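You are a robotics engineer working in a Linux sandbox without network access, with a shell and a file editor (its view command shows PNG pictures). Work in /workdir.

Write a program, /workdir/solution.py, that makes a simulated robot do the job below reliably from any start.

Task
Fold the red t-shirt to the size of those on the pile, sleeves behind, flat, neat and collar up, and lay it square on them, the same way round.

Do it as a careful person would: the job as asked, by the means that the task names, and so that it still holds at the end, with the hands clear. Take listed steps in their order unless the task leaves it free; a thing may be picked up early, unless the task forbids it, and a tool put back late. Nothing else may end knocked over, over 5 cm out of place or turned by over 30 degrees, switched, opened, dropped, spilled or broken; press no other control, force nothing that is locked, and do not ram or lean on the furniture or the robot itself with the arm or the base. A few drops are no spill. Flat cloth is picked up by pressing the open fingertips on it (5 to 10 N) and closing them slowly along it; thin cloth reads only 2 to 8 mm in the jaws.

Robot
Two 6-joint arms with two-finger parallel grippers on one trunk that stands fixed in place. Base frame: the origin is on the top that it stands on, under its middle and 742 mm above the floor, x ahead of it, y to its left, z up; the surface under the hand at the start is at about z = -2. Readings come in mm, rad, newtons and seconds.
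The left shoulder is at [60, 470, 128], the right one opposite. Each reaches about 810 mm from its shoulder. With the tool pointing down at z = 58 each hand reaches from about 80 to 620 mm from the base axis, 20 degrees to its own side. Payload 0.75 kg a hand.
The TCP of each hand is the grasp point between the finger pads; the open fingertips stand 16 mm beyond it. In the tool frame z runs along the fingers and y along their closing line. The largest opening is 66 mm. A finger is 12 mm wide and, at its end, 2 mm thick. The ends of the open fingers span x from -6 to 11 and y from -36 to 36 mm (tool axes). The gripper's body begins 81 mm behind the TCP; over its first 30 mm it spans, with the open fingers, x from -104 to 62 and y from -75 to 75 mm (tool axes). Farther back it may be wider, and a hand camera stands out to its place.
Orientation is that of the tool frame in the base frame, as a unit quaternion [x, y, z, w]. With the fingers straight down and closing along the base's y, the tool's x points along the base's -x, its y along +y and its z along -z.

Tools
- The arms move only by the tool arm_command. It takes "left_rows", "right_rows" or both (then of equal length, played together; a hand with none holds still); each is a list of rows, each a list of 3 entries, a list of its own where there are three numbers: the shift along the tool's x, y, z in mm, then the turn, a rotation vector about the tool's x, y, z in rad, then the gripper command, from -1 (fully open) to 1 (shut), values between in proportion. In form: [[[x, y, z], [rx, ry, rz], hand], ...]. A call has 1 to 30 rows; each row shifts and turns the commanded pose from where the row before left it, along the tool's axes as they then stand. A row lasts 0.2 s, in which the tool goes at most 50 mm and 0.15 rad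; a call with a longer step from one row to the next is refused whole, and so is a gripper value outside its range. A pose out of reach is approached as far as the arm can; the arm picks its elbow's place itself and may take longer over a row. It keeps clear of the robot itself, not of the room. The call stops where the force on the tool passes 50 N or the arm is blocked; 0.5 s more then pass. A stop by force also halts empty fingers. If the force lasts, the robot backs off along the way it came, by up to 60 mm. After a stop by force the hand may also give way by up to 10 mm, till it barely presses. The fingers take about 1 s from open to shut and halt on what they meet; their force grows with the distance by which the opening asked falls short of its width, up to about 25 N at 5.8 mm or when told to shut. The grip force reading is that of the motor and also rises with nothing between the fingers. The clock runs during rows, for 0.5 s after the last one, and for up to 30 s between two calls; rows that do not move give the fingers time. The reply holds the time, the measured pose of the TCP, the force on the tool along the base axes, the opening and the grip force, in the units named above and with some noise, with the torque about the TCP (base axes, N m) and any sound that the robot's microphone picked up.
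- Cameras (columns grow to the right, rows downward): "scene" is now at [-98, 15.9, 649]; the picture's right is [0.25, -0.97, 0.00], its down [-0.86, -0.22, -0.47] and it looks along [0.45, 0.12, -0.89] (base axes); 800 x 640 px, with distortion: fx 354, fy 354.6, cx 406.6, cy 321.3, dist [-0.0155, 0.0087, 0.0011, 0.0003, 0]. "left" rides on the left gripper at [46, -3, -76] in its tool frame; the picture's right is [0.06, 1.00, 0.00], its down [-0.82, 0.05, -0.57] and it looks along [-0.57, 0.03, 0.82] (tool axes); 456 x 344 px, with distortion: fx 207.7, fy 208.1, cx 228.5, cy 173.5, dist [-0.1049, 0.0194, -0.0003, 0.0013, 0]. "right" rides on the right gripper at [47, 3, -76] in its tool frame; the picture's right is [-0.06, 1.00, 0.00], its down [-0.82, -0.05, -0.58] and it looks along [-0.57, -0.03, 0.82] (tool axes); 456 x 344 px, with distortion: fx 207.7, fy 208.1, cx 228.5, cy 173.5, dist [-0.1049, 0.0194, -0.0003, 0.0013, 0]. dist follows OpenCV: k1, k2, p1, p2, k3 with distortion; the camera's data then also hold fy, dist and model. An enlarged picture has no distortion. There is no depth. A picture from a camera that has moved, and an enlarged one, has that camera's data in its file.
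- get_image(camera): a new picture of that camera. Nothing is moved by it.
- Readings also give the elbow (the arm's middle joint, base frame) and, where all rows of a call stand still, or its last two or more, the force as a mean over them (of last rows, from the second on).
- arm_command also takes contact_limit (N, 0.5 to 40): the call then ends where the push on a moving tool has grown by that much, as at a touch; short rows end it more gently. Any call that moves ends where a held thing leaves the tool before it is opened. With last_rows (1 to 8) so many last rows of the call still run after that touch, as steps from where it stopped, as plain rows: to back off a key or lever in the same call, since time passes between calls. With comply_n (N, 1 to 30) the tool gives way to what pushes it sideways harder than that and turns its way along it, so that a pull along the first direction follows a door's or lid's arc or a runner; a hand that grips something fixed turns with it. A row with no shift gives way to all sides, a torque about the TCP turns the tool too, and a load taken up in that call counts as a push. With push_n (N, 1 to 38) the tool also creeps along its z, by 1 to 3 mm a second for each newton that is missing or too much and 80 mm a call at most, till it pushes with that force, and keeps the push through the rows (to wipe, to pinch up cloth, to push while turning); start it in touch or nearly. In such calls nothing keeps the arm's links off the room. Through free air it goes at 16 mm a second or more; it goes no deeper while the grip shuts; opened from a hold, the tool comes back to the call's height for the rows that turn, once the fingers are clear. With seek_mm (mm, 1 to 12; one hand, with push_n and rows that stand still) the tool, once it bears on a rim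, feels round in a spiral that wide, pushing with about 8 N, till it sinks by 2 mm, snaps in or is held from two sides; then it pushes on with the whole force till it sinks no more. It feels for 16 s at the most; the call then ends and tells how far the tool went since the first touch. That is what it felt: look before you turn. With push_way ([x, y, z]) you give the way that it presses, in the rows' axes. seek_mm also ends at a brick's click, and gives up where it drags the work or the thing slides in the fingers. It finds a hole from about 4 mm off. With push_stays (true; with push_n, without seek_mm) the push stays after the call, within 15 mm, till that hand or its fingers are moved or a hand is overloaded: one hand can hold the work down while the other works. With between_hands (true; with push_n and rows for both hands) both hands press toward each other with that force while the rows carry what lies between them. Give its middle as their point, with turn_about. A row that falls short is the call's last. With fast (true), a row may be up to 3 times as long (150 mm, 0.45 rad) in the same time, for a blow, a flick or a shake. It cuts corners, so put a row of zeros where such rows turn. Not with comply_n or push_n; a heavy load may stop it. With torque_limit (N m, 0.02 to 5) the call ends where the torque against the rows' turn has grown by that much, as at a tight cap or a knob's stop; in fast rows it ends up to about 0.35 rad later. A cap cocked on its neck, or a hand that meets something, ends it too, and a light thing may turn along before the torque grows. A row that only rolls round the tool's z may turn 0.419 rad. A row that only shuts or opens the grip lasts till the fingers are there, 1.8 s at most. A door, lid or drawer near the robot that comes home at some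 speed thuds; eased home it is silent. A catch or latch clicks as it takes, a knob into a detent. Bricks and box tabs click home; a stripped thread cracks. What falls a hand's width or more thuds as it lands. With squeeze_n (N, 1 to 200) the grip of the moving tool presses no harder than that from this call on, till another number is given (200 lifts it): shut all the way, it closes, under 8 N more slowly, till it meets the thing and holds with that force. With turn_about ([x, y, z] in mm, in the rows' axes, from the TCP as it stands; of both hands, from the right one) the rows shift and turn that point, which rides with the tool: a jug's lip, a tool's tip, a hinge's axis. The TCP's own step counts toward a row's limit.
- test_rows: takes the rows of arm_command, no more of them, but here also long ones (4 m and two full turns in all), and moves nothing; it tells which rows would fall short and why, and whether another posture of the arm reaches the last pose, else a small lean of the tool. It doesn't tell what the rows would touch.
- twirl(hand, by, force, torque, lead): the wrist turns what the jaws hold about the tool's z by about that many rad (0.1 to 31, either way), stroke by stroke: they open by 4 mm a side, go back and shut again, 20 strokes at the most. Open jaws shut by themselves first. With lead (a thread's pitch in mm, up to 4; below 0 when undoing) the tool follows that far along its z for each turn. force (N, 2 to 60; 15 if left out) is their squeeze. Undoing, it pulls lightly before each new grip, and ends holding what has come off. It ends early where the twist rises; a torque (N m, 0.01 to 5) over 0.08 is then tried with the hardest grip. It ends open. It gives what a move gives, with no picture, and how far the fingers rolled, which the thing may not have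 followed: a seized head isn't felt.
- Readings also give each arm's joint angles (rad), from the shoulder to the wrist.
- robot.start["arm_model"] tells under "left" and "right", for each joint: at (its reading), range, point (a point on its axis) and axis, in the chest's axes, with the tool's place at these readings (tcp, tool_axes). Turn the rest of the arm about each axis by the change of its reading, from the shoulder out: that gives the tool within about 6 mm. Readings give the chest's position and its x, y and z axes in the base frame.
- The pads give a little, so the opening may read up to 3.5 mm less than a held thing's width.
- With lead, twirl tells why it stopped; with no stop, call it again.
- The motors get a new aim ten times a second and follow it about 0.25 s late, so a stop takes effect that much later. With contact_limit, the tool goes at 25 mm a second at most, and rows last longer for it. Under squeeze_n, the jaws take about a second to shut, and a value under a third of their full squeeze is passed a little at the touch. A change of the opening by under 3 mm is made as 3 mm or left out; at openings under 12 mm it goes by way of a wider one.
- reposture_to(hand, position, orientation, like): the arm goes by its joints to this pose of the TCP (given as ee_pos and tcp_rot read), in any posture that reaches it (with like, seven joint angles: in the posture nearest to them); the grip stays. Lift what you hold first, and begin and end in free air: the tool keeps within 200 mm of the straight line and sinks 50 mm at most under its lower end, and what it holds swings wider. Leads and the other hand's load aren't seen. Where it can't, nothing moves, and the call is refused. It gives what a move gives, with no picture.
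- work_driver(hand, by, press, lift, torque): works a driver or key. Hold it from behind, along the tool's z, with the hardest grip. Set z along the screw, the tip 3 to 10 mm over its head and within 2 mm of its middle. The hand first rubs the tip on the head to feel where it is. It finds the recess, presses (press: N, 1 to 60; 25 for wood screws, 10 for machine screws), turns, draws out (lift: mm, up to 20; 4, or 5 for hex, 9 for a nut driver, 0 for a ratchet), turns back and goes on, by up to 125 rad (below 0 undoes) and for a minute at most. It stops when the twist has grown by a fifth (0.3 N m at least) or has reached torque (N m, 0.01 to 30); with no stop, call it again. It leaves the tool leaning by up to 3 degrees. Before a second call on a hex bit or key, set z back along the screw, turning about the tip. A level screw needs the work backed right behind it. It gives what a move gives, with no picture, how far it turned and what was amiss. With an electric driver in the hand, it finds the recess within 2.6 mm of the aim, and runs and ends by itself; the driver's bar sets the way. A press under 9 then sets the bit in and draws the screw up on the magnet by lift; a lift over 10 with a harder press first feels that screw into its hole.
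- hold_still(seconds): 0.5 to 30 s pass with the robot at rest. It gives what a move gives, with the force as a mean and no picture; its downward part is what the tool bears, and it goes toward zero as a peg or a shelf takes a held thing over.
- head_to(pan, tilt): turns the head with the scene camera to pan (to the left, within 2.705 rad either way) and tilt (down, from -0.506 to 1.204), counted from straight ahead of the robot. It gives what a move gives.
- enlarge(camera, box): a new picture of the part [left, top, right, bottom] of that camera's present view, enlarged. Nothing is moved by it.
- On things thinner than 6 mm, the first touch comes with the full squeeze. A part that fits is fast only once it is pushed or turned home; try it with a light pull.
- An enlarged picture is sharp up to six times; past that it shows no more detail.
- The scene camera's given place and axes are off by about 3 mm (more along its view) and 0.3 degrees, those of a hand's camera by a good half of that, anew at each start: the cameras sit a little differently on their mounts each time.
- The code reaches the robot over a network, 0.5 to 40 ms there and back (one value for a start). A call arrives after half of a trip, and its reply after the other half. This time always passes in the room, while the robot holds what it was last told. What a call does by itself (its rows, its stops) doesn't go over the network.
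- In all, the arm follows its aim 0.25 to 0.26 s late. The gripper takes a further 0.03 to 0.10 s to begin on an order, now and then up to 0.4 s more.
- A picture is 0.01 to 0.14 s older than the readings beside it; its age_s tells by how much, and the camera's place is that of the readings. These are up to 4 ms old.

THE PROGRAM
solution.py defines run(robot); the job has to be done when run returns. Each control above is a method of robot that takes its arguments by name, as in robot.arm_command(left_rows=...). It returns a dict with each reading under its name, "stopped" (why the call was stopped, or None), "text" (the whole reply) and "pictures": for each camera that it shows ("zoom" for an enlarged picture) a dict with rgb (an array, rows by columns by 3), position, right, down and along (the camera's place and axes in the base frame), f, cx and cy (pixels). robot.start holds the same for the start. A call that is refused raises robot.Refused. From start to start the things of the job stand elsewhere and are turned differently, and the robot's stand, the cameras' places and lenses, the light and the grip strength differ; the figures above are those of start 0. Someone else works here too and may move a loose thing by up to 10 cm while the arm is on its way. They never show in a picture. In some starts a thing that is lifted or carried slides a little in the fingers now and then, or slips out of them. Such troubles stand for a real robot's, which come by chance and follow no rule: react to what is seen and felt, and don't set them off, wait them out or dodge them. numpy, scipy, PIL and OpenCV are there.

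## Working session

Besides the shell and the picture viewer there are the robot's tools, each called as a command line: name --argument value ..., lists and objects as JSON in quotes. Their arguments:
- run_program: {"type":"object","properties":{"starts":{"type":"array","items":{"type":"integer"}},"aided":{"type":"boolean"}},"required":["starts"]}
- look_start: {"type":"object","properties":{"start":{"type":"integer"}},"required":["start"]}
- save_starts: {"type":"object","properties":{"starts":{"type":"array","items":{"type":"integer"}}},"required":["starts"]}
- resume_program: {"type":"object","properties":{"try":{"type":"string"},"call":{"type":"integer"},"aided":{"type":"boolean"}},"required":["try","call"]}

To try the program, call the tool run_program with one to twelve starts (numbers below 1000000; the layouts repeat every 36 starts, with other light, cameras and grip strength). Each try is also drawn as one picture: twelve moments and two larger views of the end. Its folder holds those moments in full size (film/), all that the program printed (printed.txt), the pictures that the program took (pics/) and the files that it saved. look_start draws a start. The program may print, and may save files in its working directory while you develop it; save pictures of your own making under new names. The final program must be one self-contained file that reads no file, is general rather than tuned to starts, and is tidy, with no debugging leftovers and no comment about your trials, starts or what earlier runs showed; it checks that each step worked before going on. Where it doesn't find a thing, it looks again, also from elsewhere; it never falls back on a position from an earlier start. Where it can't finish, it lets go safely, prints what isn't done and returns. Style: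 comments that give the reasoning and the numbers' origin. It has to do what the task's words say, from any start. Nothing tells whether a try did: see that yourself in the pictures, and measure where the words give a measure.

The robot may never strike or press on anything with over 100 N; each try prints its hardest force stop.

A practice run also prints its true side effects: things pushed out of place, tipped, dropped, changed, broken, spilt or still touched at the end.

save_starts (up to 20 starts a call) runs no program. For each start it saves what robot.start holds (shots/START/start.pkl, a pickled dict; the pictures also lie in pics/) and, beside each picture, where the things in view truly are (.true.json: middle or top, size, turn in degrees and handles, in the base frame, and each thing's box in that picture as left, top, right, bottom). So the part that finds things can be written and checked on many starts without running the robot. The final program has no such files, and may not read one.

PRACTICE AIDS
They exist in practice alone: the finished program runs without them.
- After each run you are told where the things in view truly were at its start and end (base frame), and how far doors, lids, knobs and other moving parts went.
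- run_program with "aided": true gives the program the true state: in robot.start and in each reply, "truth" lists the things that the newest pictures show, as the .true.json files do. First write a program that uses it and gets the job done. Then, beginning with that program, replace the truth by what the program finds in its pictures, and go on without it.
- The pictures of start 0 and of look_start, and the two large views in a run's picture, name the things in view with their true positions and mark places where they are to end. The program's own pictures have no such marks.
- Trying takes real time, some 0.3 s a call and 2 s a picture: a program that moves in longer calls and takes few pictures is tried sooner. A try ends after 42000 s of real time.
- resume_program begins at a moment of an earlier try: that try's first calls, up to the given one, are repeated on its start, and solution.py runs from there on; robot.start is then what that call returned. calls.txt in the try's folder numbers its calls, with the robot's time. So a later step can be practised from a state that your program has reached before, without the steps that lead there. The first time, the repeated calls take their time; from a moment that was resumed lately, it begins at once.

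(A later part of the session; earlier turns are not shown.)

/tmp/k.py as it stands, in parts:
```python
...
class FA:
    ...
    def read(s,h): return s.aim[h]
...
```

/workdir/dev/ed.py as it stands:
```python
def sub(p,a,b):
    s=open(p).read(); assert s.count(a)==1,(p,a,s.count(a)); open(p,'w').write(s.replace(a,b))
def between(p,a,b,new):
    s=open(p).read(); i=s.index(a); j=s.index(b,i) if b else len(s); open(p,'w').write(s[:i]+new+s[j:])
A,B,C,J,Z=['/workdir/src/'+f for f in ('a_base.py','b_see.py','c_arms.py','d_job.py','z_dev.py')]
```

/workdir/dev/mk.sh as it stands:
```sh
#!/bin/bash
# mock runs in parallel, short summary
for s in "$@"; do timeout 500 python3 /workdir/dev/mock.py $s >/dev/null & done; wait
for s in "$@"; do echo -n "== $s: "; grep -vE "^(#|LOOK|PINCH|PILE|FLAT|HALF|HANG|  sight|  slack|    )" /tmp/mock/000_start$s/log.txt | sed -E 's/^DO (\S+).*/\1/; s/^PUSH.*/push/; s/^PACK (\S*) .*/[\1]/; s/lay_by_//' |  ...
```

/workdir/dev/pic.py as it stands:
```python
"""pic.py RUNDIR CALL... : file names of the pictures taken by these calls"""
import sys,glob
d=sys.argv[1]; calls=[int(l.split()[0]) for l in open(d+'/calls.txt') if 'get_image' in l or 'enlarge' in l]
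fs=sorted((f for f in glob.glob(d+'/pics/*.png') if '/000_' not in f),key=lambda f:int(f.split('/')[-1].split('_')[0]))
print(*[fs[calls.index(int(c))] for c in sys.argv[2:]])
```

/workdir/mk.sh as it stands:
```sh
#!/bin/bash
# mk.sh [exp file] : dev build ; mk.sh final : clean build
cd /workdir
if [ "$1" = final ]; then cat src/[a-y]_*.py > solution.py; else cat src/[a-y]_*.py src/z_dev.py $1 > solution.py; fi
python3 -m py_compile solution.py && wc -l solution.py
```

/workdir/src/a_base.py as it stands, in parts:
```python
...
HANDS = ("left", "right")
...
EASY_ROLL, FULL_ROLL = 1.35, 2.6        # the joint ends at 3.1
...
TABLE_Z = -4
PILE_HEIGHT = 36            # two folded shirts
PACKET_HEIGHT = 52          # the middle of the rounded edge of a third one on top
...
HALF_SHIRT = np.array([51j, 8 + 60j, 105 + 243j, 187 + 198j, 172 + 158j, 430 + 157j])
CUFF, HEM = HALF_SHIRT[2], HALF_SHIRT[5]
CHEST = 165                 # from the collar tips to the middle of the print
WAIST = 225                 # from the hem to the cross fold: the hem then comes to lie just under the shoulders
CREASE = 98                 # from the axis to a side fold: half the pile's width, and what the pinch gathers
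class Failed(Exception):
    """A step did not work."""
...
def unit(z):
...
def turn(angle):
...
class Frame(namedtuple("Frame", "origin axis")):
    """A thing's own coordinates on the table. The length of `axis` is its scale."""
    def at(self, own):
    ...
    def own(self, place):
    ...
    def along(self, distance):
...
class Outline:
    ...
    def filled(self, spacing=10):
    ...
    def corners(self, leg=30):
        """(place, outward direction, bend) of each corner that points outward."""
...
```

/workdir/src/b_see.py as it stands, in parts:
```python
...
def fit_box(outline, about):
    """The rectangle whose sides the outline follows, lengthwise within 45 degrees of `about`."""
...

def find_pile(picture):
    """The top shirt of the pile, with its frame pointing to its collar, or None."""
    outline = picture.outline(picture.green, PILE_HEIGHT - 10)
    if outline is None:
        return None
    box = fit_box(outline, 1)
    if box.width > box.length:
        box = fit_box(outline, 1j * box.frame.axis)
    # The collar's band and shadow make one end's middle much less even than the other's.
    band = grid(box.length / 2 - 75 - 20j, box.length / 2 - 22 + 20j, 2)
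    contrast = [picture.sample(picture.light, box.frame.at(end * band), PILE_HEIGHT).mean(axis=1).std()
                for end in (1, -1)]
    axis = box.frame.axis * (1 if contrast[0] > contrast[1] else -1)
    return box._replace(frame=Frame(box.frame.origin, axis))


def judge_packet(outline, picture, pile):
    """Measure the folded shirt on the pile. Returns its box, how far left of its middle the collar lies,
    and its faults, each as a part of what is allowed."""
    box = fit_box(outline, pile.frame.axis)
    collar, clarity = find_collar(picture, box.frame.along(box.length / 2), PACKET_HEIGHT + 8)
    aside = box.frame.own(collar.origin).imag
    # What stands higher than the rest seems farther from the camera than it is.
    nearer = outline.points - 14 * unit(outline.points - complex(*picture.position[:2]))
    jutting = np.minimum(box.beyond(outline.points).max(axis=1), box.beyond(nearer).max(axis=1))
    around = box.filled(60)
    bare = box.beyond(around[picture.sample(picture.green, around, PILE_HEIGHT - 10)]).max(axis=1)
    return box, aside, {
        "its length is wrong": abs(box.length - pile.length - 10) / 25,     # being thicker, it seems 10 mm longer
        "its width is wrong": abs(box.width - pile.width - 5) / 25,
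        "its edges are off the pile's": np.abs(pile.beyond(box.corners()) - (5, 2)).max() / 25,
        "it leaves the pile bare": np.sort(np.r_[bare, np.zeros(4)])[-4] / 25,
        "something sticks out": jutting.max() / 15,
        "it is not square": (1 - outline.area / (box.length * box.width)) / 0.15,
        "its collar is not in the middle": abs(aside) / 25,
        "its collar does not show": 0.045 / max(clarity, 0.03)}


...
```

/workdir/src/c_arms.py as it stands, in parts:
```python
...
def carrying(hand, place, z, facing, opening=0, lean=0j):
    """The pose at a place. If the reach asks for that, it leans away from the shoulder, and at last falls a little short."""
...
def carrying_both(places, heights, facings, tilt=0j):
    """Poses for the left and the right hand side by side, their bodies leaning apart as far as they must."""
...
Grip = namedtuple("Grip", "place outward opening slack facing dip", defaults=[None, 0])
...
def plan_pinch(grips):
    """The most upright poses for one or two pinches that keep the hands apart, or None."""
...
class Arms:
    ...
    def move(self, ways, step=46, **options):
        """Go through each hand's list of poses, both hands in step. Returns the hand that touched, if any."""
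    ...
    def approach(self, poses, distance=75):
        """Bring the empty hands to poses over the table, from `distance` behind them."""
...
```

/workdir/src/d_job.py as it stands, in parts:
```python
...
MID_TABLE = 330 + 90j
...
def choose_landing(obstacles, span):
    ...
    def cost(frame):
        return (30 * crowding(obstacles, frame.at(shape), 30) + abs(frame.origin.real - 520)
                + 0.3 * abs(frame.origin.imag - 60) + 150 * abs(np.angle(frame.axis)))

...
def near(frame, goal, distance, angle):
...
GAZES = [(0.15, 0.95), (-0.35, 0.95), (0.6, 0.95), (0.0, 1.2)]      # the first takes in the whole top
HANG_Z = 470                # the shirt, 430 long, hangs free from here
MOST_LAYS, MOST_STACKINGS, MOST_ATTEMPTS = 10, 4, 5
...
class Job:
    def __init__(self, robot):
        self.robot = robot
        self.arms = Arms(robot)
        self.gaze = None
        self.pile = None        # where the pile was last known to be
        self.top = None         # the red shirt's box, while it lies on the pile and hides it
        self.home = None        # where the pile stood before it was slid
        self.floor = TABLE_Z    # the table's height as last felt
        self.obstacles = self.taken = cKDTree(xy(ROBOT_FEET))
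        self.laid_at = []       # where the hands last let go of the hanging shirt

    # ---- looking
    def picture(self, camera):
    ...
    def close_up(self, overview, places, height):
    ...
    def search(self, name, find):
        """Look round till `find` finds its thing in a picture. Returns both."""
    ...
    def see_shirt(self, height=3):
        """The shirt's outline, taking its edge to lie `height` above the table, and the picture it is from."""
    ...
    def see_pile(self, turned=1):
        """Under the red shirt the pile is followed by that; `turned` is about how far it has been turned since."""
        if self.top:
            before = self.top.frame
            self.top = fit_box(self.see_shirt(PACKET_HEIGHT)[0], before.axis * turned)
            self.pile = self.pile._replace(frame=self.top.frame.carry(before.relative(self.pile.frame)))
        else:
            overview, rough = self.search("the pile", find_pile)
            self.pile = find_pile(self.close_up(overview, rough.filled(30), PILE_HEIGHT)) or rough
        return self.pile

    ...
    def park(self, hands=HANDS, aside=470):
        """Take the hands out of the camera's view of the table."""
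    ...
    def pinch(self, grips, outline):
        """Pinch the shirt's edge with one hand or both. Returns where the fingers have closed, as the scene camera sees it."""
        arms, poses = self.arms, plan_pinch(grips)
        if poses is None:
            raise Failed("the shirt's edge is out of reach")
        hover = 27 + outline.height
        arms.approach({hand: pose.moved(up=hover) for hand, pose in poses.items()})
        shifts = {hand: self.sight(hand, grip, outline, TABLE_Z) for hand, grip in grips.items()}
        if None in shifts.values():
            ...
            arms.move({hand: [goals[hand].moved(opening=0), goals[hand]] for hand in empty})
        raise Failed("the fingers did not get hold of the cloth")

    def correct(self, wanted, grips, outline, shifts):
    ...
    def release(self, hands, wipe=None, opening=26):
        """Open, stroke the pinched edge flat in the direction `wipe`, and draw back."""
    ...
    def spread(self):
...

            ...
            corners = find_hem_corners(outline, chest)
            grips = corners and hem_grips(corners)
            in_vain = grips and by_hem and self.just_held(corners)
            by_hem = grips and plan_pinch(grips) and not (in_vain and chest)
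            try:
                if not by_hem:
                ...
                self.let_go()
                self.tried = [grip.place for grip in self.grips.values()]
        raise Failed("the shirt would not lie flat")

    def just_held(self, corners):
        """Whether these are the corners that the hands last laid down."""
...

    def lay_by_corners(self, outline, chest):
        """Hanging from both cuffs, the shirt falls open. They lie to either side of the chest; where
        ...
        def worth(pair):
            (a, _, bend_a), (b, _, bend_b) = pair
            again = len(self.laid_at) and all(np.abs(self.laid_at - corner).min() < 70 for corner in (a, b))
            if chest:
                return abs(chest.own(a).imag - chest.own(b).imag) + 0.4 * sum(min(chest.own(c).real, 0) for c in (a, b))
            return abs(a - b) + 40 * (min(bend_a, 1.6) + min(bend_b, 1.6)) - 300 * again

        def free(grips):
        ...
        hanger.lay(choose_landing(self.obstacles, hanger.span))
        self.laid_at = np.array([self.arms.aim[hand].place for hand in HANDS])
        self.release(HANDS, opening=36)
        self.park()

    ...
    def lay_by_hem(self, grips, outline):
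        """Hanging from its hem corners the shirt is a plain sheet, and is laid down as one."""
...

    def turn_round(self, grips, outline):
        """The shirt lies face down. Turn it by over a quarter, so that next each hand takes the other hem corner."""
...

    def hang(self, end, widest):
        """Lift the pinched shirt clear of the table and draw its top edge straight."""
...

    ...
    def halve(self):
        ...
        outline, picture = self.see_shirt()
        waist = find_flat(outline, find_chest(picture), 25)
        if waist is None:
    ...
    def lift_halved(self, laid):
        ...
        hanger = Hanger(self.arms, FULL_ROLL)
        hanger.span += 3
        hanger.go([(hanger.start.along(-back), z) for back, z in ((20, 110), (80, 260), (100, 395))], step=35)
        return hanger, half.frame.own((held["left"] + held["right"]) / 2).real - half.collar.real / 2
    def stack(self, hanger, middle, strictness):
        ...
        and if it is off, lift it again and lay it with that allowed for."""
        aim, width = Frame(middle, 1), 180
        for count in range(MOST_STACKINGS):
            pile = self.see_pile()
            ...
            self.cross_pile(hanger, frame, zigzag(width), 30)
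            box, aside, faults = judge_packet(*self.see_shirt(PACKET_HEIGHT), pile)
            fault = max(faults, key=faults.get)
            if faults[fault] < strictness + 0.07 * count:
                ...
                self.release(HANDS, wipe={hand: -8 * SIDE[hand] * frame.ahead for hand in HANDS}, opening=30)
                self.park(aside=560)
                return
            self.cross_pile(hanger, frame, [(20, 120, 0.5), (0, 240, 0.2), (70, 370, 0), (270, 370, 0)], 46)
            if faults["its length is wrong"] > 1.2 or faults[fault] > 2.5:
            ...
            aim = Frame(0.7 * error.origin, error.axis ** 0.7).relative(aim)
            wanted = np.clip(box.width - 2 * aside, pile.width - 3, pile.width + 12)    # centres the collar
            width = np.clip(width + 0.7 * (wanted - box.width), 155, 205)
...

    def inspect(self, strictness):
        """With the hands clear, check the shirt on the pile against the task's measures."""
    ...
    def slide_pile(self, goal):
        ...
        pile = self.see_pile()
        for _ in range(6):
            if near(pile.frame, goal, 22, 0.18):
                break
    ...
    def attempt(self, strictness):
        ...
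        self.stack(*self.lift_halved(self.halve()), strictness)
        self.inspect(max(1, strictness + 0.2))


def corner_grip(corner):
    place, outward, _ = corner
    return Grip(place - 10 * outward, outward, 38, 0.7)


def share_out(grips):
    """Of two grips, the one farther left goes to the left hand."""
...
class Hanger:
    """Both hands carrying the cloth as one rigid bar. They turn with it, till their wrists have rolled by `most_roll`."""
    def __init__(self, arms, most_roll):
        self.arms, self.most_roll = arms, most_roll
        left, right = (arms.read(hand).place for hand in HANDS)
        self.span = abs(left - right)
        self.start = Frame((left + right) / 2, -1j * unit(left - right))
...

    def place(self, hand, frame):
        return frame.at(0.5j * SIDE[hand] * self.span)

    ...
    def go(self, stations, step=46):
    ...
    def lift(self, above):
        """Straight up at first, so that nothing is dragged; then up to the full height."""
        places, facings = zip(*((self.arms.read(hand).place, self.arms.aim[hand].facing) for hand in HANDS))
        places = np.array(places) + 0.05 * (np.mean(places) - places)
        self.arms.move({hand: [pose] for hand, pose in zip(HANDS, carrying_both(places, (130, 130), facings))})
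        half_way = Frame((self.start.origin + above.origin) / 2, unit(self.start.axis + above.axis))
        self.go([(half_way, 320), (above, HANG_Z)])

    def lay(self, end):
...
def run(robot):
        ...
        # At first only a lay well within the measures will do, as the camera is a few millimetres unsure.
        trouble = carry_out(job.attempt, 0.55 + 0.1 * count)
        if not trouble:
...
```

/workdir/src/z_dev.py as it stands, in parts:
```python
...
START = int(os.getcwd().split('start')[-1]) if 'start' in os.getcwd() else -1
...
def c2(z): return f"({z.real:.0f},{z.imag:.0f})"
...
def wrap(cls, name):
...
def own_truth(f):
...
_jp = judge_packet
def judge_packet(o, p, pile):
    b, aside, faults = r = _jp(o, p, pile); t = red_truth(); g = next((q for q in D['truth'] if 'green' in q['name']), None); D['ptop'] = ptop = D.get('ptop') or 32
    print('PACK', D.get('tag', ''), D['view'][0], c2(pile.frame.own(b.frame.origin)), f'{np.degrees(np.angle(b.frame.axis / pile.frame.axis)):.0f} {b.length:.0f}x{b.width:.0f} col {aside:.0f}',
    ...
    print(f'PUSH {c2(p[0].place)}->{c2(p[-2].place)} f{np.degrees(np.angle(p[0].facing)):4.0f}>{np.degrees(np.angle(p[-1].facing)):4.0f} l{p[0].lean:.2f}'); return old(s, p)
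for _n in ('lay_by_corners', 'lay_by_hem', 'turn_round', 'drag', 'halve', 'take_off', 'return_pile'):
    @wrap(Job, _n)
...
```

```bash
cd /workdir && python3 - <<'E'
exec(open('dev/ed.py').read())
sub(J,'''            by_hem = grips and plan_pinch(grips) and not (in_vain and chest)
''','''            face_down = not chest and outline.area > 0.85 * FLAT_AREA
            by_hem = grips and plan_pinch(grips) and (face_down or not in_vain)
''')
sub(J,'''                self.tried = [grip.place for grip in self.grips.values()]
''','')
between(J,'    def just_held','    def lay_by_corners','''    def just_tried(self, corners):
        return self.tried and all(np.abs(np.array(self.tried) - corner[0]).min() < 70 for corner in corners)

''')
sub(J,'self.just_held(corners)','self.just_tried(corners)')
sub(J,'''        self.laid_at = []       # where the hands last let go of the hanging shirt
''','''        self.tried = []         # where the hands last laid the hanging shirt down, or failed to get hold of it
''')
sub(J,'''            again = len(self.laid_at) and all(np.abs(self.laid_at - corner).min() < 70 for corner in (a, b))
            if chest:
                return abs(chest.own(a).imag - chest.own(b).imag) + 0.4 * sum(min(chest.own(c).real, 0) for c in (a, b))
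            return abs(a - b) + 40 * (min(bend_a, 1.6) + min(bend_b, 1.6)) - 300 * again
''','''            if self.just_tried(pair):
                return 0
            if chest:
                return abs(chest.own(a).imag - chest.own(b).imag) + 0.4 * sum(min(chest.own(c).real, 0) for c in (a, b))
            return abs(a - b) + 40 * (min(bend_a, 1.6) + min(bend_b, 1.6))
''')
sub(J,'''        self.laid_at = np.array([self.arms.aim[hand].place for hand in HANDS])
        self.release(HANDS, opening=36)''','''        self.tried = hanger.places()
        self.release(HANDS, opening=36)''')
sub(J,'''        self.laid_at = np.array([self.arms.aim[hand].place for hand in HANDS])
''','''        self.tried = hanger.places()
''')
sub(J,'''        arms, poses = self.arms, plan_pinch(grips)
''','''        arms, poses, self.tried = self.arms, plan_pinch(grips), []
''')
sub(J,'''        raise Failed("the fingers did not get hold of the cloth")
''','''        self.tried = [grip.place for grip in grips.values()]
        raise Failed("the fingers did not get hold of the cloth")
''')
sub(J,'''        left, right = (arms.read(hand).place for hand in HANDS)
        self.span''','''        left, right = self.places()
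        self.span''')
sub(J,'''    def place(self, hand, frame):
''','''    def places(self):
        return [self.arms.read(hand).place for hand in HANDS]

    def place(self, hand, frame):
''')
sub(J,'''        places, facings = zip(*((self.arms.read(hand).place, self.arms.aim[hand].facing) for hand in HANDS))
        places = np.array(places) + 0.05 * (np.mean(places) - places)
        self.arms.move({hand: [pose] for hand, pose in zip(HANDS, carrying_both(places, (130, 130), facings))})
        half_way = Frame((self.start.origin + above.origin) / 2, unit(self.start.axis + above.axis))
        self.go([(half_way, 320), (above, HANG_Z)])
''','''        slackened = Frame(self.start.origin, 0.95 * self.start.axis)
        half_way = Frame((self.start.origin + above.origin) / 2, unit(self.start.axis + above.axis))
        self.go([(slackened, 130), (half_way, 320), (above, HANG_Z)])
''')
between(J,'    def turn_round','    def hang(','''    def turn_over(self, grips, outline):
        """The shirt lies face down. Turn it by over a quarter, so that each hand can take the other hem corner."""
        self.pinch(grips, outline)
        hanger, end = Hanger(self.arms, EASY_ROLL), Frame(MID_TABLE - 20 - 80j, turn(1.8))
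        hanger.lift(Frame(end.at(100), turn(0.6)))
        hanger.go([(Frame(end.at(100), turn(1.2)), 380), (end.along(80), 100), (end, TABLE_Z + 12)])
        left, right = hanger.places()
        self.release(HANDS, opening=32)
        self.park()
        outline = self.see_shirt()[0]
        self.lay_by_hem({hand: corner_grip(min(outline.corners(), key=lambda corner: abs(corner[0] - place)))
                         for hand, place in zip(HANDS, (right, left))}, outline)

''')
sub(J,'''def corner_grip(corner):
    place, outward, _ = corner
    return Grip(place - 10 * outward, outward, 38, 0.7)
''','''def corner_grip(corner, bite=10):
    place, outward = corner[:2]
    return Grip(place - bite * outward, outward, 18 + 2 * bite, 0.7)
''')
sub(J,'corners and hem_grips(corners)','corners and share_out([corner_grip(corner, 7) for corner in corners])')
sub(A,'CUFF, HEM = HALF_SHIRT[2], HALF_SHIRT[5]\n','HEM = HALF_SHIRT[-1]\nFLAT_AREA = 145000\n')
sub(J,'0.3 * abs(frame.origin.imag - 60)','0.3 * abs(frame.origin.imag - 120)')
sub(J,'''        for _ in range(6):
            if near(pile.frame, goal, 22, 0.18):''','''        for count in range(6):
            if near(pile.frame, goal, 20 + 3 * count, 0.18):        # short pushes only dent the soft pile''')
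# stacking
sub(J,'''        aim, width = Frame(middle, 1), 180
''','''        # The cross fold opens as it hangs, which draws the lower part of the shirt toward that end.
        aim, width = Frame(middle + 23, turn(0.07)), 182
''')
sub(J,'judge_packet(*self.see_shirt(PACKET_HEIGHT), pile)\n','judge_packet(*self.see_shirt(PACKET_HEIGHT), pile, hanger.places())\n')
sub(J,'''                self.park(aside=560)
                return
''','''                self.park(aside=560)
                return
''')
sub(J,'wanted = np.clip(box.width - 2 * aside, pile.width - 3, pile.width + 12)','wanted = np.clip(box.width - aside, pile.width, pile.width + 12)')
sub(J,'''    def inspect(self, strictness):''','''    def pat(self):
        """Press the folds down with the open fingertips, so that they don't stand hollow."""
        frame, z = self.top.frame, self.floor + PILE_HEIGHT
        spots = frame.at(np.array([85 + 50j, 10 + 45j, -65 + 45j, -70 - 45j, 10 - 45j, 85 - 25j]))
        way = [carrying("right", spot, z + up, frame.ahead, 40) for spot in spots for up in (65, 10, 10, 65)]
        self.arms.approach({"right": way[0]})
        self.arms.move({"right": way}, step=35)
        self.park(["right"], 560)

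    def inspect(self, strictness):''')
sub(J,'''        self.inspect(max(1, strictness + 0.2))''','''        self.pat()
        self.inspect(max(1, strictness + 0.2))''')
sub(J,'0.55 + 0.1 * count','0.68 + 0.07 * count')
sub(B,'def judge_packet(outline, picture, pile):','def judge_packet(outline, picture, pile, held=()):')
sub(B,'''    around = box.filled(60)
''','''    for place in held:      # the fingers draw out a tuft, which sinks back when they let go
        jutting[np.abs(outline.points - place) < 55] -= 10
    around = box.filled(60)
''')
sub(B,'(box.length * box.width)) / 0.15','(box.length * box.width)) / (0.19 if held else 0.15)')
sub(Z,'def judge_packet(o, p, pile):','def judge_packet(o, p, pile, held=()):'); sub(Z,'_jp(o, p, pile)','_jp(o, p, pile, held)'); sub(Z,"'turn_round'","'turn_over', 'pat'")
sub(J,'hanger.span += 3\n','hanger.span += STRETCH\n')
sub(J,'HANG_Z = 470 ','STRETCH = 3\nHANG_Z = 470 ')
sub(A,'WAIST = 225 ','WAIST = 227 ')
E
cat > exp/e8.py <<'E'
D['limit'] = 3300
STRETCH = (3, 10, 17)[START % 3]
@wrap(Job, 'stack')
def _(old, s, hanger, middle, strictness):
    s.picture('scene'); print('HANG', STRETCH, [f'{c2(hanger.start.own(s.arms.read(h).place))}{s.arms.read(h).z:.0f} o{s.arms.read(h).opening}' for h in HANDS], own_truth(hanger.start))
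    old(s, hanger, middle, strictness)
    D['tag'] = 'rel'; judge_packet(*s.see_shirt(PACKET_HEIGHT), s.pile); D['tag'] = ''; D['limit'] += 300
E
./mk.sh exp/e8.py && time bash dev/mk.sh 0 5
```

```text
1531 solution.py
== 0: push corners hem halve Traceback (most recent call last):   File "solution.py", line 1523, in run   File "solution.py", line 1395, in run   File "solution.py", line 1388, in carry_out   File "solution.py", line 1310, in attempt   File "solution.py", line 1439, in w   File "solution.py", line 1509, in _   File "solution.py", line 1144, in halve TypeError: find_chest() missing 1 required positional argument: 'picture' 
== 5: push corners MOCK no room left [557.  34.  25.] MOCK no room left [557.  34.  11.] MOCK no room left [557.  34.  -3.] MOCK no room left [557.  34. -16.] hem halve Traceback (most recent call last):   File "solution.py", line 1523, in run   File "solution.py", line 1395, in run   File "solution.py", line 1388, in carry_out   File "solution.py", line 1310, in attempt   File "solution.py", line 1439, in w   File "solution.py", line 1509, in _   File "solution.py", line 1144, in halve TypeError: find_chest() missing 1 required positional argument: 'picture' 
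real	0m6.349s
user	0m10.511s
sys	0m0.682s
```

```bash
cd /workdir && sed -i 's/find_flat(outline, find_chest(picture), 25)/find_flat(outline, find_chest(outline, picture), 25)/' src/d_job.py && ./mk.sh exp/e8.py && bash dev/mk.sh 0 5 && grep -B8 -m1 "MOCK no room" /tmp/mock/000_start5/log.txt | cut -c1-150; bash dev/mk.sh 3 31; bash dev/mk.sh 7 24
```

```text
1531 solution.py
== 0: push corners hem halve [] [rel] pat [free] return_pile push [free] The red t-shirt lies folded on the pile. 
== 5: push corners MOCK no room left [557.  34.  25.] MOCK no room left [557.  34.  11.] MOCK no room left [557.  34.  -3.] MOCK no room left [557.  34. -16.] hem halve [] Attempt 1 failed: the shirt would not lie neatly: the pile has been moved. take_off push corners hem halve [] [rel] pat [free] return_pile push [free] The red t-shirt lies folded on the pile. 
  sight left h01 (2,2) floor -4
  sight right h02 (2,-1) floor -4
#34 [3 41.4] _/pinch n1 | l [555  38  20] F[0 0 0] o38.0 | r [290  22  20] F[0 0 0] o38.0  
#35 [3 42.9] pinch/touch_down n9 | l [555  38  -2] F[0 0 0] o38.0 | r [290  22  -2] F[0 0 0] o38.0 stopped in row 5 (left hand): touch 
#36 [3 43.6] pinch/touch_down n5 | r [290  22  -2] F[0 0 0] o38.0 stopped in row 1 (right hand): touch 
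#37 [3 44.3] _/pinch n1 | l [551  42  -2] F[0 0 0] o38.0 | r [288  19  -2] F[0 0 0] o38.0  
  sight left h03 (4,-2) floor -9
  sight right h04 (2,-1) floor -4
MOCK no room left [557.  34.  25.]
== 3: push corners hem halve [] [rel] pat [free] return_pile push [free] The red t-shirt lies folded on the pile. 
== 31: corners hem push halve [] Attempt 1 failed: the shirt would not lie neatly: the pile has been moved. take_off push corners hem halve [] [rel] pat [free] return_pile push [free] The red t-shirt lies folded on the pile. 
== 7: push corners hem halve [] [rel] pat [free] return_pile push [free] The red t-shirt lies folded on the pile. 
== 24: push corners MOCK no room left [537. 156.  20.] MOCK no room left [537. 156.  15.] MOCK no room left [537. 156.  10.] MOCK no room left [537. 156.   5.] MOCK no room left [537. 156.   0.] MOCK no room left [537. 156.  -4.] hem halve [] [rel] pat [free] return_pile push [free] The red t-shirt lies folded on the pile. 
```

```bash
cd /workdir && grep -E "^(PACK|PILE|Att)" /tmp/mock/000_start31/log.txt | cut -c1-110 | head -12; grep -n "BAD\|packet" dev/mock.py | cut -c1-220
```

```text
PILE (338,-535) -28 215x179
PILE (338,-535) -28 215x179
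PILE (385,-386) -29 216x179
PILE (279,-253) -28 216x179
PILE (279,-253) -28 216x179
PACK  t09 (7,-4) 4 219x183 col -0 L27 W6 E69 B29 J7 S3 C0 V23 None None
PILE (278,-253) 152 216x179
Attempt 1 failed: the shirt would not lie neatly: the pile has been moved.
PILE (279,-253) -28 216x179
PILE (281,-242) -29 216x180
PILE (281,-242) -29 216x180
PACK  t17 (7,-5) 4 219x183 col 2 L28 W6 E66 B28 J4 S3 C8 V23 None None
26:            if os.environ.get('BAD'): s.m=s.warp(lambda Z:Z+float(os.environ['BAD'])*np.exp(1j*np.random.rand()*6.28))[0]
```

```bash
cd /workdir && python3 - <<'E'
exec(open('dev/ed.py').read())
sub(B,'''def find_pile(picture):
    """The top shirt of the pile, with its frame pointing to its collar, or None."""''','''def find_pile(picture, about=None):
    """The top shirt of the pile, with its frame pointing to its collar (which lies `about` that way), or None."""''')
sub(B,'''    box = fit_box(outline, 1)
    if box.width''','''    box = fit_box(outline, about or 1)
    if about:
        return box
    if box.width''')
sub(J,'''            overview, rough = self.search("the pile", find_pile)
            self.pile = find_pile(self.close_up(overview, rough.filled(30), PILE_HEIGHT)) or rough''','''            about = self.pile and self.pile.frame.axis * turned
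            overview, rough = self.search("the pile", lambda picture: find_pile(picture, about))
            self.pile = find_pile(self.close_up(overview, rough.filled(30), PILE_HEIGHT), about) or rough''')
E
./mk.sh exp/e8.py && bash dev/mk.sh 31 9
```

```text
1534 solution.py
== 31: corners hem push halve [] [rel] pat [free] return_pile push [free] The red t-shirt lies folded on the pile. 
== 9: push corners hem halve [] [rel] pat [free] return_pile push [free] The red t-shirt lies folded on the pile. 
```

run_program --starts '[0,3,9,12,4,19,25,31,5,23,26,29]' --aided true

```text
start 0: the program ran to its end; ended at 182 s after 143 calls; force stops 0; side effects: none; picture: runs/037_start0/film.png
truly, at the start (base frame, mm): red t-shirt middle [378.0, 158.0, 24.0], its own corners (two of the hem, then the upper outer ends) [[377.0, 177.0, -1.0], [336.0, 125.0, -1.0], [310.0, 92.0, 3.0], [423.0, 246.0, -1.0]], the middle of its top edge [270.0, 118.0, -1.0], 24% lying open; folded green t-shirt middle [299.0, -169.0, 28.0]; folded blue t-shirt middle [304.0, -161.0, 8.0]; blue washing tub middle [559.0, 587.0, 33.0], turned -7.0 degrees
truly, at the end (base frame, mm): red t-shirt middle [295.0, -182.0, 49.0], its own corners (two of the hem, then the upper outer ends) [[390.0, -124.0, 40.0], [415.0, -157.0, 40.0], [269.0, -137.0, 37.0], [302.0, -209.0, 52.0]], the middle of its top edge [396.0, -164.0, 54.0], 25% lying open; blue washing tub middle [559.0, 587.0, 33.0], turned -7.0 degrees

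start 3: the program ran to its end; ended at 288 s after 234 calls; force stops 0; side effects: none; picture: runs/037_start3/film.png
truly, at the start (base frame, mm): red t-shirt middle [376.0, 121.0, 22.0], its own corners (two of the hem, then the upper outer ends) [[387.0, 136.0, -3.0], [322.0, 121.0, -3.0], [281.0, 110.0, 1.0], [465.0, 162.0, -3.0]], the middle of its top edge [266.0, 154.0, -3.0], 24% lying open; folded green t-shirt middle [232.0, -246.0, 26.0]; folded blue t-shirt middle [238.0, -240.0, 6.0]
truly, at the end (base frame, mm): red t-shirt middle [409.0, 106.0, 2.0], its own corners (two of the hem, then the upper outer ends) [[218.0, 259.0, -2.0], [205.0, -34.0, -2.0], [481.0, -110.0, -3.0], [511.0, 318.0, 13.0]], the middle of its top edge [425.0, 99.0, 2.0], 72% lying open; folded green t-shirt middle [270.0, -231.0, 25.0]; folded blue t-shirt middle [277.0, -227.0, 5.0]

start 9: the program ran to its end; ended at 249 s after 185 calls; force stops 0; side effects: none; picture: runs/037_start9/film.png
truly, at the start (base frame, mm): red t-shirt middle [322.0, 54.0, 20.0], its own corners (two of the hem, then the upper outer ends) [[330.0, 71.0, -5.0], [270.0, 42.0, -5.0], [232.0, 24.0, -1.0], [402.0, 113.0, -5.0]], the middle of its top edge [208.0, 64.0, -5.0], 24% lying open; folded green t-shirt middle [385.0, -195.0, 24.0]; folded blue t-shirt middle [388.0, -187.0, 4.0]; blue washing tub middle [521.0, 553.0, 29.0], turned -10.0 degrees
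truly, at the end (base frame, mm): red t-shirt middle [358.0, -221.0, 44.0], its own corners (two of the hem, then the upper outer ends) [[420.0, -148.0, 36.0], [417.0, -189.0, 36.0], [337.0, -200.0, 34.0], [360.0, -184.0, 47.0]], the middle of its top edge [464.0, -165.0, 38.0], 29% lying open; blue washing tub middle [521.0, 553.0, 29.0], turned -10.0 degrees

start 12: the program ran to its end; ended at 345 s after 268 calls; force stops 0; side effects: none; picture: runs/037_start12/film.png
truly, at the start (base frame, mm): red t-shirt middle [244.0, 178.0, 20.0], its own corners (two of the hem, then the upper outer ends) [[251.0, 195.0, -4.0], [193.0, 164.0, -4.0], [156.0, 143.0, 0.0], [320.0, 241.0, -5.0]], the middle of its top edge [129.0, 182.0, -4.0], 24% lying open; folded green t-shirt middle [370.0, -252.0, 24.0]; folded blue t-shirt middle [373.0, -244.0, 4.0]; blue washing tub middle [469.0, 632.0, 30.0], turned -4.0 degrees
truly, at the end (base frame, mm): red t-shirt middle [359.0, -265.0, 45.0], its own corners (two of the hem, then the upper outer ends) [[444.0, -186.0, 36.0], [449.0, -237.0, 36.0], [316.0, -248.0, 33.0], [391.0, -250.0, 48.0]], the middle of its top edge [464.0, -239.0, 45.0], 26% lying open; blue washing tub middle [469.0, 632.0, 30.0], turned -4.0 degrees; folded green t-shirt middle [373.0, -265.0, 23.0]; folded blue t-shirt middle [377.0, -261.0, 4.0]

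start 4: the program ran to its end; ended at 275 s after 219 calls; force stops 0; side effects: yd pile was pushed out of place; yd pile was pushed out of place; picture: runs/037_start4/film.png
truly, at the start (base frame, mm): red t-shirt middle [405.0, 105.0, 18.0], its own corners (two of the hem, then the upper outer ends) [[409.0, 123.0, -7.0], [357.0, 82.0, -6.0], [324.0, 55.0, -2.0], [468.0, 181.0, -7.0]], the middle of its top edge [291.0, 88.0, -6.0], 24% lying open; folded green t-shirt middle [328.0, -272.0, 22.0]; folded blue t-shirt middle [334.0, -267.0, 2.0]
truly, at the end (base frame, mm): red t-shirt middle [360.0, 89.0, -4.0], its own corners (two of the hem, then the upper outer ends) [[153.0, 268.0, 2.0], [133.0, -27.0, 1.0], [436.0, -96.0, -7.0], [471.0, 233.0, -7.0]], the middle of its top edge [558.0, 74.0, -6.0], 94% lying open; folded green t-shirt middle [264.0, -250.0, 22.0]; folded blue t-shirt middle [271.0, -247.0, 2.0]; blue washing tub middle [630.0, 526.0, 27.0], turned -10.0 degrees

start 19: the program ran to its end; ended at 350 s after 256 calls; force stops 0; side effects: none; picture: runs/037_start19/film.png
truly, at the start (base frame, mm): red t-shirt middle [195.0, 25.0, 21.0], its own corners (two of the hem, then the upper outer ends) [[197.0, 44.0, -3.0], [148.0, -1.0, -3.0], [117.0, -30.0, 1.0], [254.0, 105.0, -3.0]], the middle of its top edge [82.0, 2.0, -3.0], 24% lying open; folded green t-shirt middle [223.0, -266.0, 25.0]; folded blue t-shirt middle [231.0, -263.0, 6.0]; blue washing tub middle [461.0, 475.0, 31.0], turned -7.0 degrees
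truly, at the end (base frame, mm): red t-shirt middle [424.0, 64.0, 3.0], its own corners (two of the hem, then the upper outer ends) [[321.0, 41.0, 16.0], [490.0, -171.0, 22.0], [215.0, -3.0, 1.0], [575.0, 281.0, 17.0]], the middle of its top edge [353.0, 216.0, -2.0], 63% lying open; blue washing tub middle [461.0, 475.0, 31.0], turned -7.0 degrees; folded green t-shirt middle [268.0, -243.0, 22.0]; folded blue t-shirt middle [275.0, -241.0, 4.0]

start 25: the program ran to its end; ended at 193 s after 155 calls; force stops 0; side effects: none; picture: runs/037_start25/film.png
truly, at the start (base frame, mm): red t-shirt middle [220.0, 123.0, 16.0], its own corners (two of the hem, then the upper outer ends) [[219.0, 141.0, -9.0], [179.0, 88.0, -8.0], [155.0, 54.0, -4.0], [263.0, 212.0, -9.0]], the middle of its top edge [114.0, 78.0, -8.0], 24% lying open; folded green t-shirt middle [282.0, -297.0, 20.0]; folded blue t-shirt middle [289.0, -293.0, 0.0]; blue washing tub middle [452.0, 538.0, 25.0], turned -11.0 degrees
truly, at the end (base frame, mm): red t-shirt middle [265.0, -275.0, 42.0], its own corners (two of the hem, then the upper outer ends) [[380.0, -214.0, 25.0], [351.0, -269.0, 31.0], [258.0, -232.0, 29.0], [317.0, -313.0, 51.0]], the middle of its top edge [364.0, -310.0, 36.0], 25% lying open; blue washing tub middle [452.0, 538.0, 25.0], turned -11.0 degrees; folded green t-shirt middle [274.0, -287.0, 18.0]; folded blue t-shirt middle [281.0, -285.0, -1.0]

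start 31: the program ran to its end; ended at 407 s after 336 calls; force stops 0; side effects: yd pile was pushed out of place; yd pile was pushed out of place; picture: runs/037_start31/film.png
truly, at the start (base frame, mm): red t-shirt middle [393.0, -136.0, 20.0], its own corners (two of the hem, then the upper outer ends) [[398.0, -118.0, -4.0], [344.0, -158.0, -4.0], [311.0, -184.0, 0.0], [459.0, -63.0, -4.0]], the middle of its top edge [279.0, -149.0, -4.0], 24% lying open; folded green t-shirt middle [344.0, -530.0, 24.0]; folded blue t-shirt middle [352.0, -527.0, 5.0]
truly, at the end (base frame, mm): red t-shirt middle [279.0, 169.0, 6.0], its own corners (two of the hem, then the upper outer ends) [[450.0, 160.0, -4.0], [286.0, 37.0, -4.0], [162.0, 69.0, -4.0], [315.0, 185.0, -4.0]], the middle of its top edge [362.0, 108.0, 2.0], 41% lying open; folded green t-shirt middle [273.0, -246.0, 24.0]; folded blue t-shirt middle [280.0, -244.0, 4.0]

start 5: the program ran to its end; ended at 336 s after 258 calls; force stops 0; side effects: yd pile was pushed out of place; yd pile was pushed out of place; picture: runs/037_start5/film.png
truly, at the start (base frame, mm): red t-shirt middle [417.0, 3.0, 22.0], its own corners (two of the hem, then the upper outer ends) [[430.0, 17.0, -2.0], [364.0, 11.0, -2.0], [322.0, 7.0, 2.0], [512.0, 31.0, -3.0]], the middle of its top edge [313.0, 53.0, -2.0], 24% lying open; folded green t-shirt middle [446.0, -407.0, 26.0]; folded blue t-shirt middle [454.0, -406.0, 6.0]
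truly, at the end (base frame, mm): red t-shirt middle [269.0, 142.0, 4.0], its own corners (two of the hem, then the upper outer ends) [[447.0, 158.0, -1.0], [193.0, -19.0, 2.0], [128.0, 12.0, -2.0], [402.0, 237.0, -2.0]], the middle of its top edge [355.0, 56.0, -1.0], 53% lying open; folded green t-shirt middle [281.0, -236.0, 25.0]; folded blue t-shirt middle [289.0, -234.0, 6.0]

start 23: the program ran to its end; ended at 273 s after 233 calls; force stops 0; side effects: yd pile was pushed out of place; yd pile was pushed out of place; picture: runs/037_start23/film.png
truly, at the start (base frame, mm): red t-shirt middle [313.0, 13.0, 23.0], its own corners (two of the hem, then the upper outer ends) [[323.0, 29.0, -2.0], [259.0, 9.0, -2.0], [219.0, -5.0, 2.0], [400.0, 60.0, -2.0]], the middle of its top edge [201.0, 39.0, -2.0], 24% lying open; folded green t-shirt middle [160.0, -261.0, 27.0]; folded blue t-shirt middle [168.0, -257.0, 7.0]; blue washing tub middle [628.0, 490.0, 32.0], turned -16.0 degrees
truly, at the end (base frame, mm): red t-shirt middle [439.0, 103.0, 7.0], its own corners (two of the hem, then the upper outer ends) [[522.0, 308.0, -1.0], [382.0, 117.0, -2.0], [467.0, -119.0, -2.0], [301.0, 260.0, -2.0]], the middle of its top edge [501.0, 125.0, 3.0], 42% lying open; folded green t-shirt middle [273.0, -242.0, 25.0]; folded blue t-shirt middle [279.0, -240.0, 6.0]; blue washing tub middle [628.0, 490.0, 32.0], turned -16.0 degrees

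start 26: the program ran to its end; ended at 321 s after 254 calls; force stops 0; side effects: yd pile was pushed out of place; yd pile was pushed out of place; picture: runs/037_start26/film.png
truly, at the start (base frame, mm): red t-shirt middle [293.0, 5.0, 17.0], its own corners (two of the hem, then the upper outer ends) [[302.0, 21.0, -7.0], [240.0, -3.0, -7.0], [201.0, -19.0, -3.0], [376.0, 58.0, -8.0]], the middle of its top edge [179.0, 23.0, -7.0], 24% lying open; folded green t-shirt middle [321.0, -345.0, 21.0]; folded blue t-shirt middle [329.0, -342.0, 1.0]
truly, at the end (base frame, mm): red t-shirt middle [274.0, 165.0, 5.0], its own corners (two of the hem, then the upper outer ends) [[390.0, 174.0, -6.0], [289.0, 95.0, -7.0], [160.0, 2.0, -3.0], [330.0, 170.0, -8.0]], the middle of its top edge [365.0, 97.0, -6.0], 39% lying open; folded green t-shirt middle [271.0, -234.0, 21.0]; folded blue t-shirt middle [278.0, -231.0, 1.0]

start 29: the program ran to its end; ended at 250 s after 197 calls; force stops 0; side effects: yd pile was pushed out of place; yd pile was pushed out of place; picture: runs/037_start29/film.png
truly, at the start (base frame, mm): red t-shirt middle [295.0, 83.0, 20.0], its own corners (two of the hem, then the upper outer ends) [[297.0, 102.0, -4.0], [249.0, 56.0, -4.0], [218.0, 27.0, 0.0], [353.0, 163.0, -5.0]], the middle of its top edge [183.0, 58.0, -4.0], 24% lying open; folded green t-shirt middle [167.0, -230.0, 24.0]; folded blue t-shirt middle [170.0, -222.0, 4.0]; blue washing tub middle [441.0, 589.0, 29.0], turned -4.0 degrees
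truly, at the end (base frame, mm): red t-shirt middle [270.0, 166.0, 5.0], its own corners (two of the hem, then the upper outer ends) [[419.0, 164.0, -4.0], [273.0, 79.0, -4.0], [138.0, 6.0, 0.0], [309.0, 164.0, -5.0]], the middle of its top edge [340.0, 100.0, 5.0], 40% lying open; blue washing tub middle [441.0, 589.0, 29.0], turned -4.0 degrees; folded green t-shirt middle [274.0, -218.0, 24.0]
```

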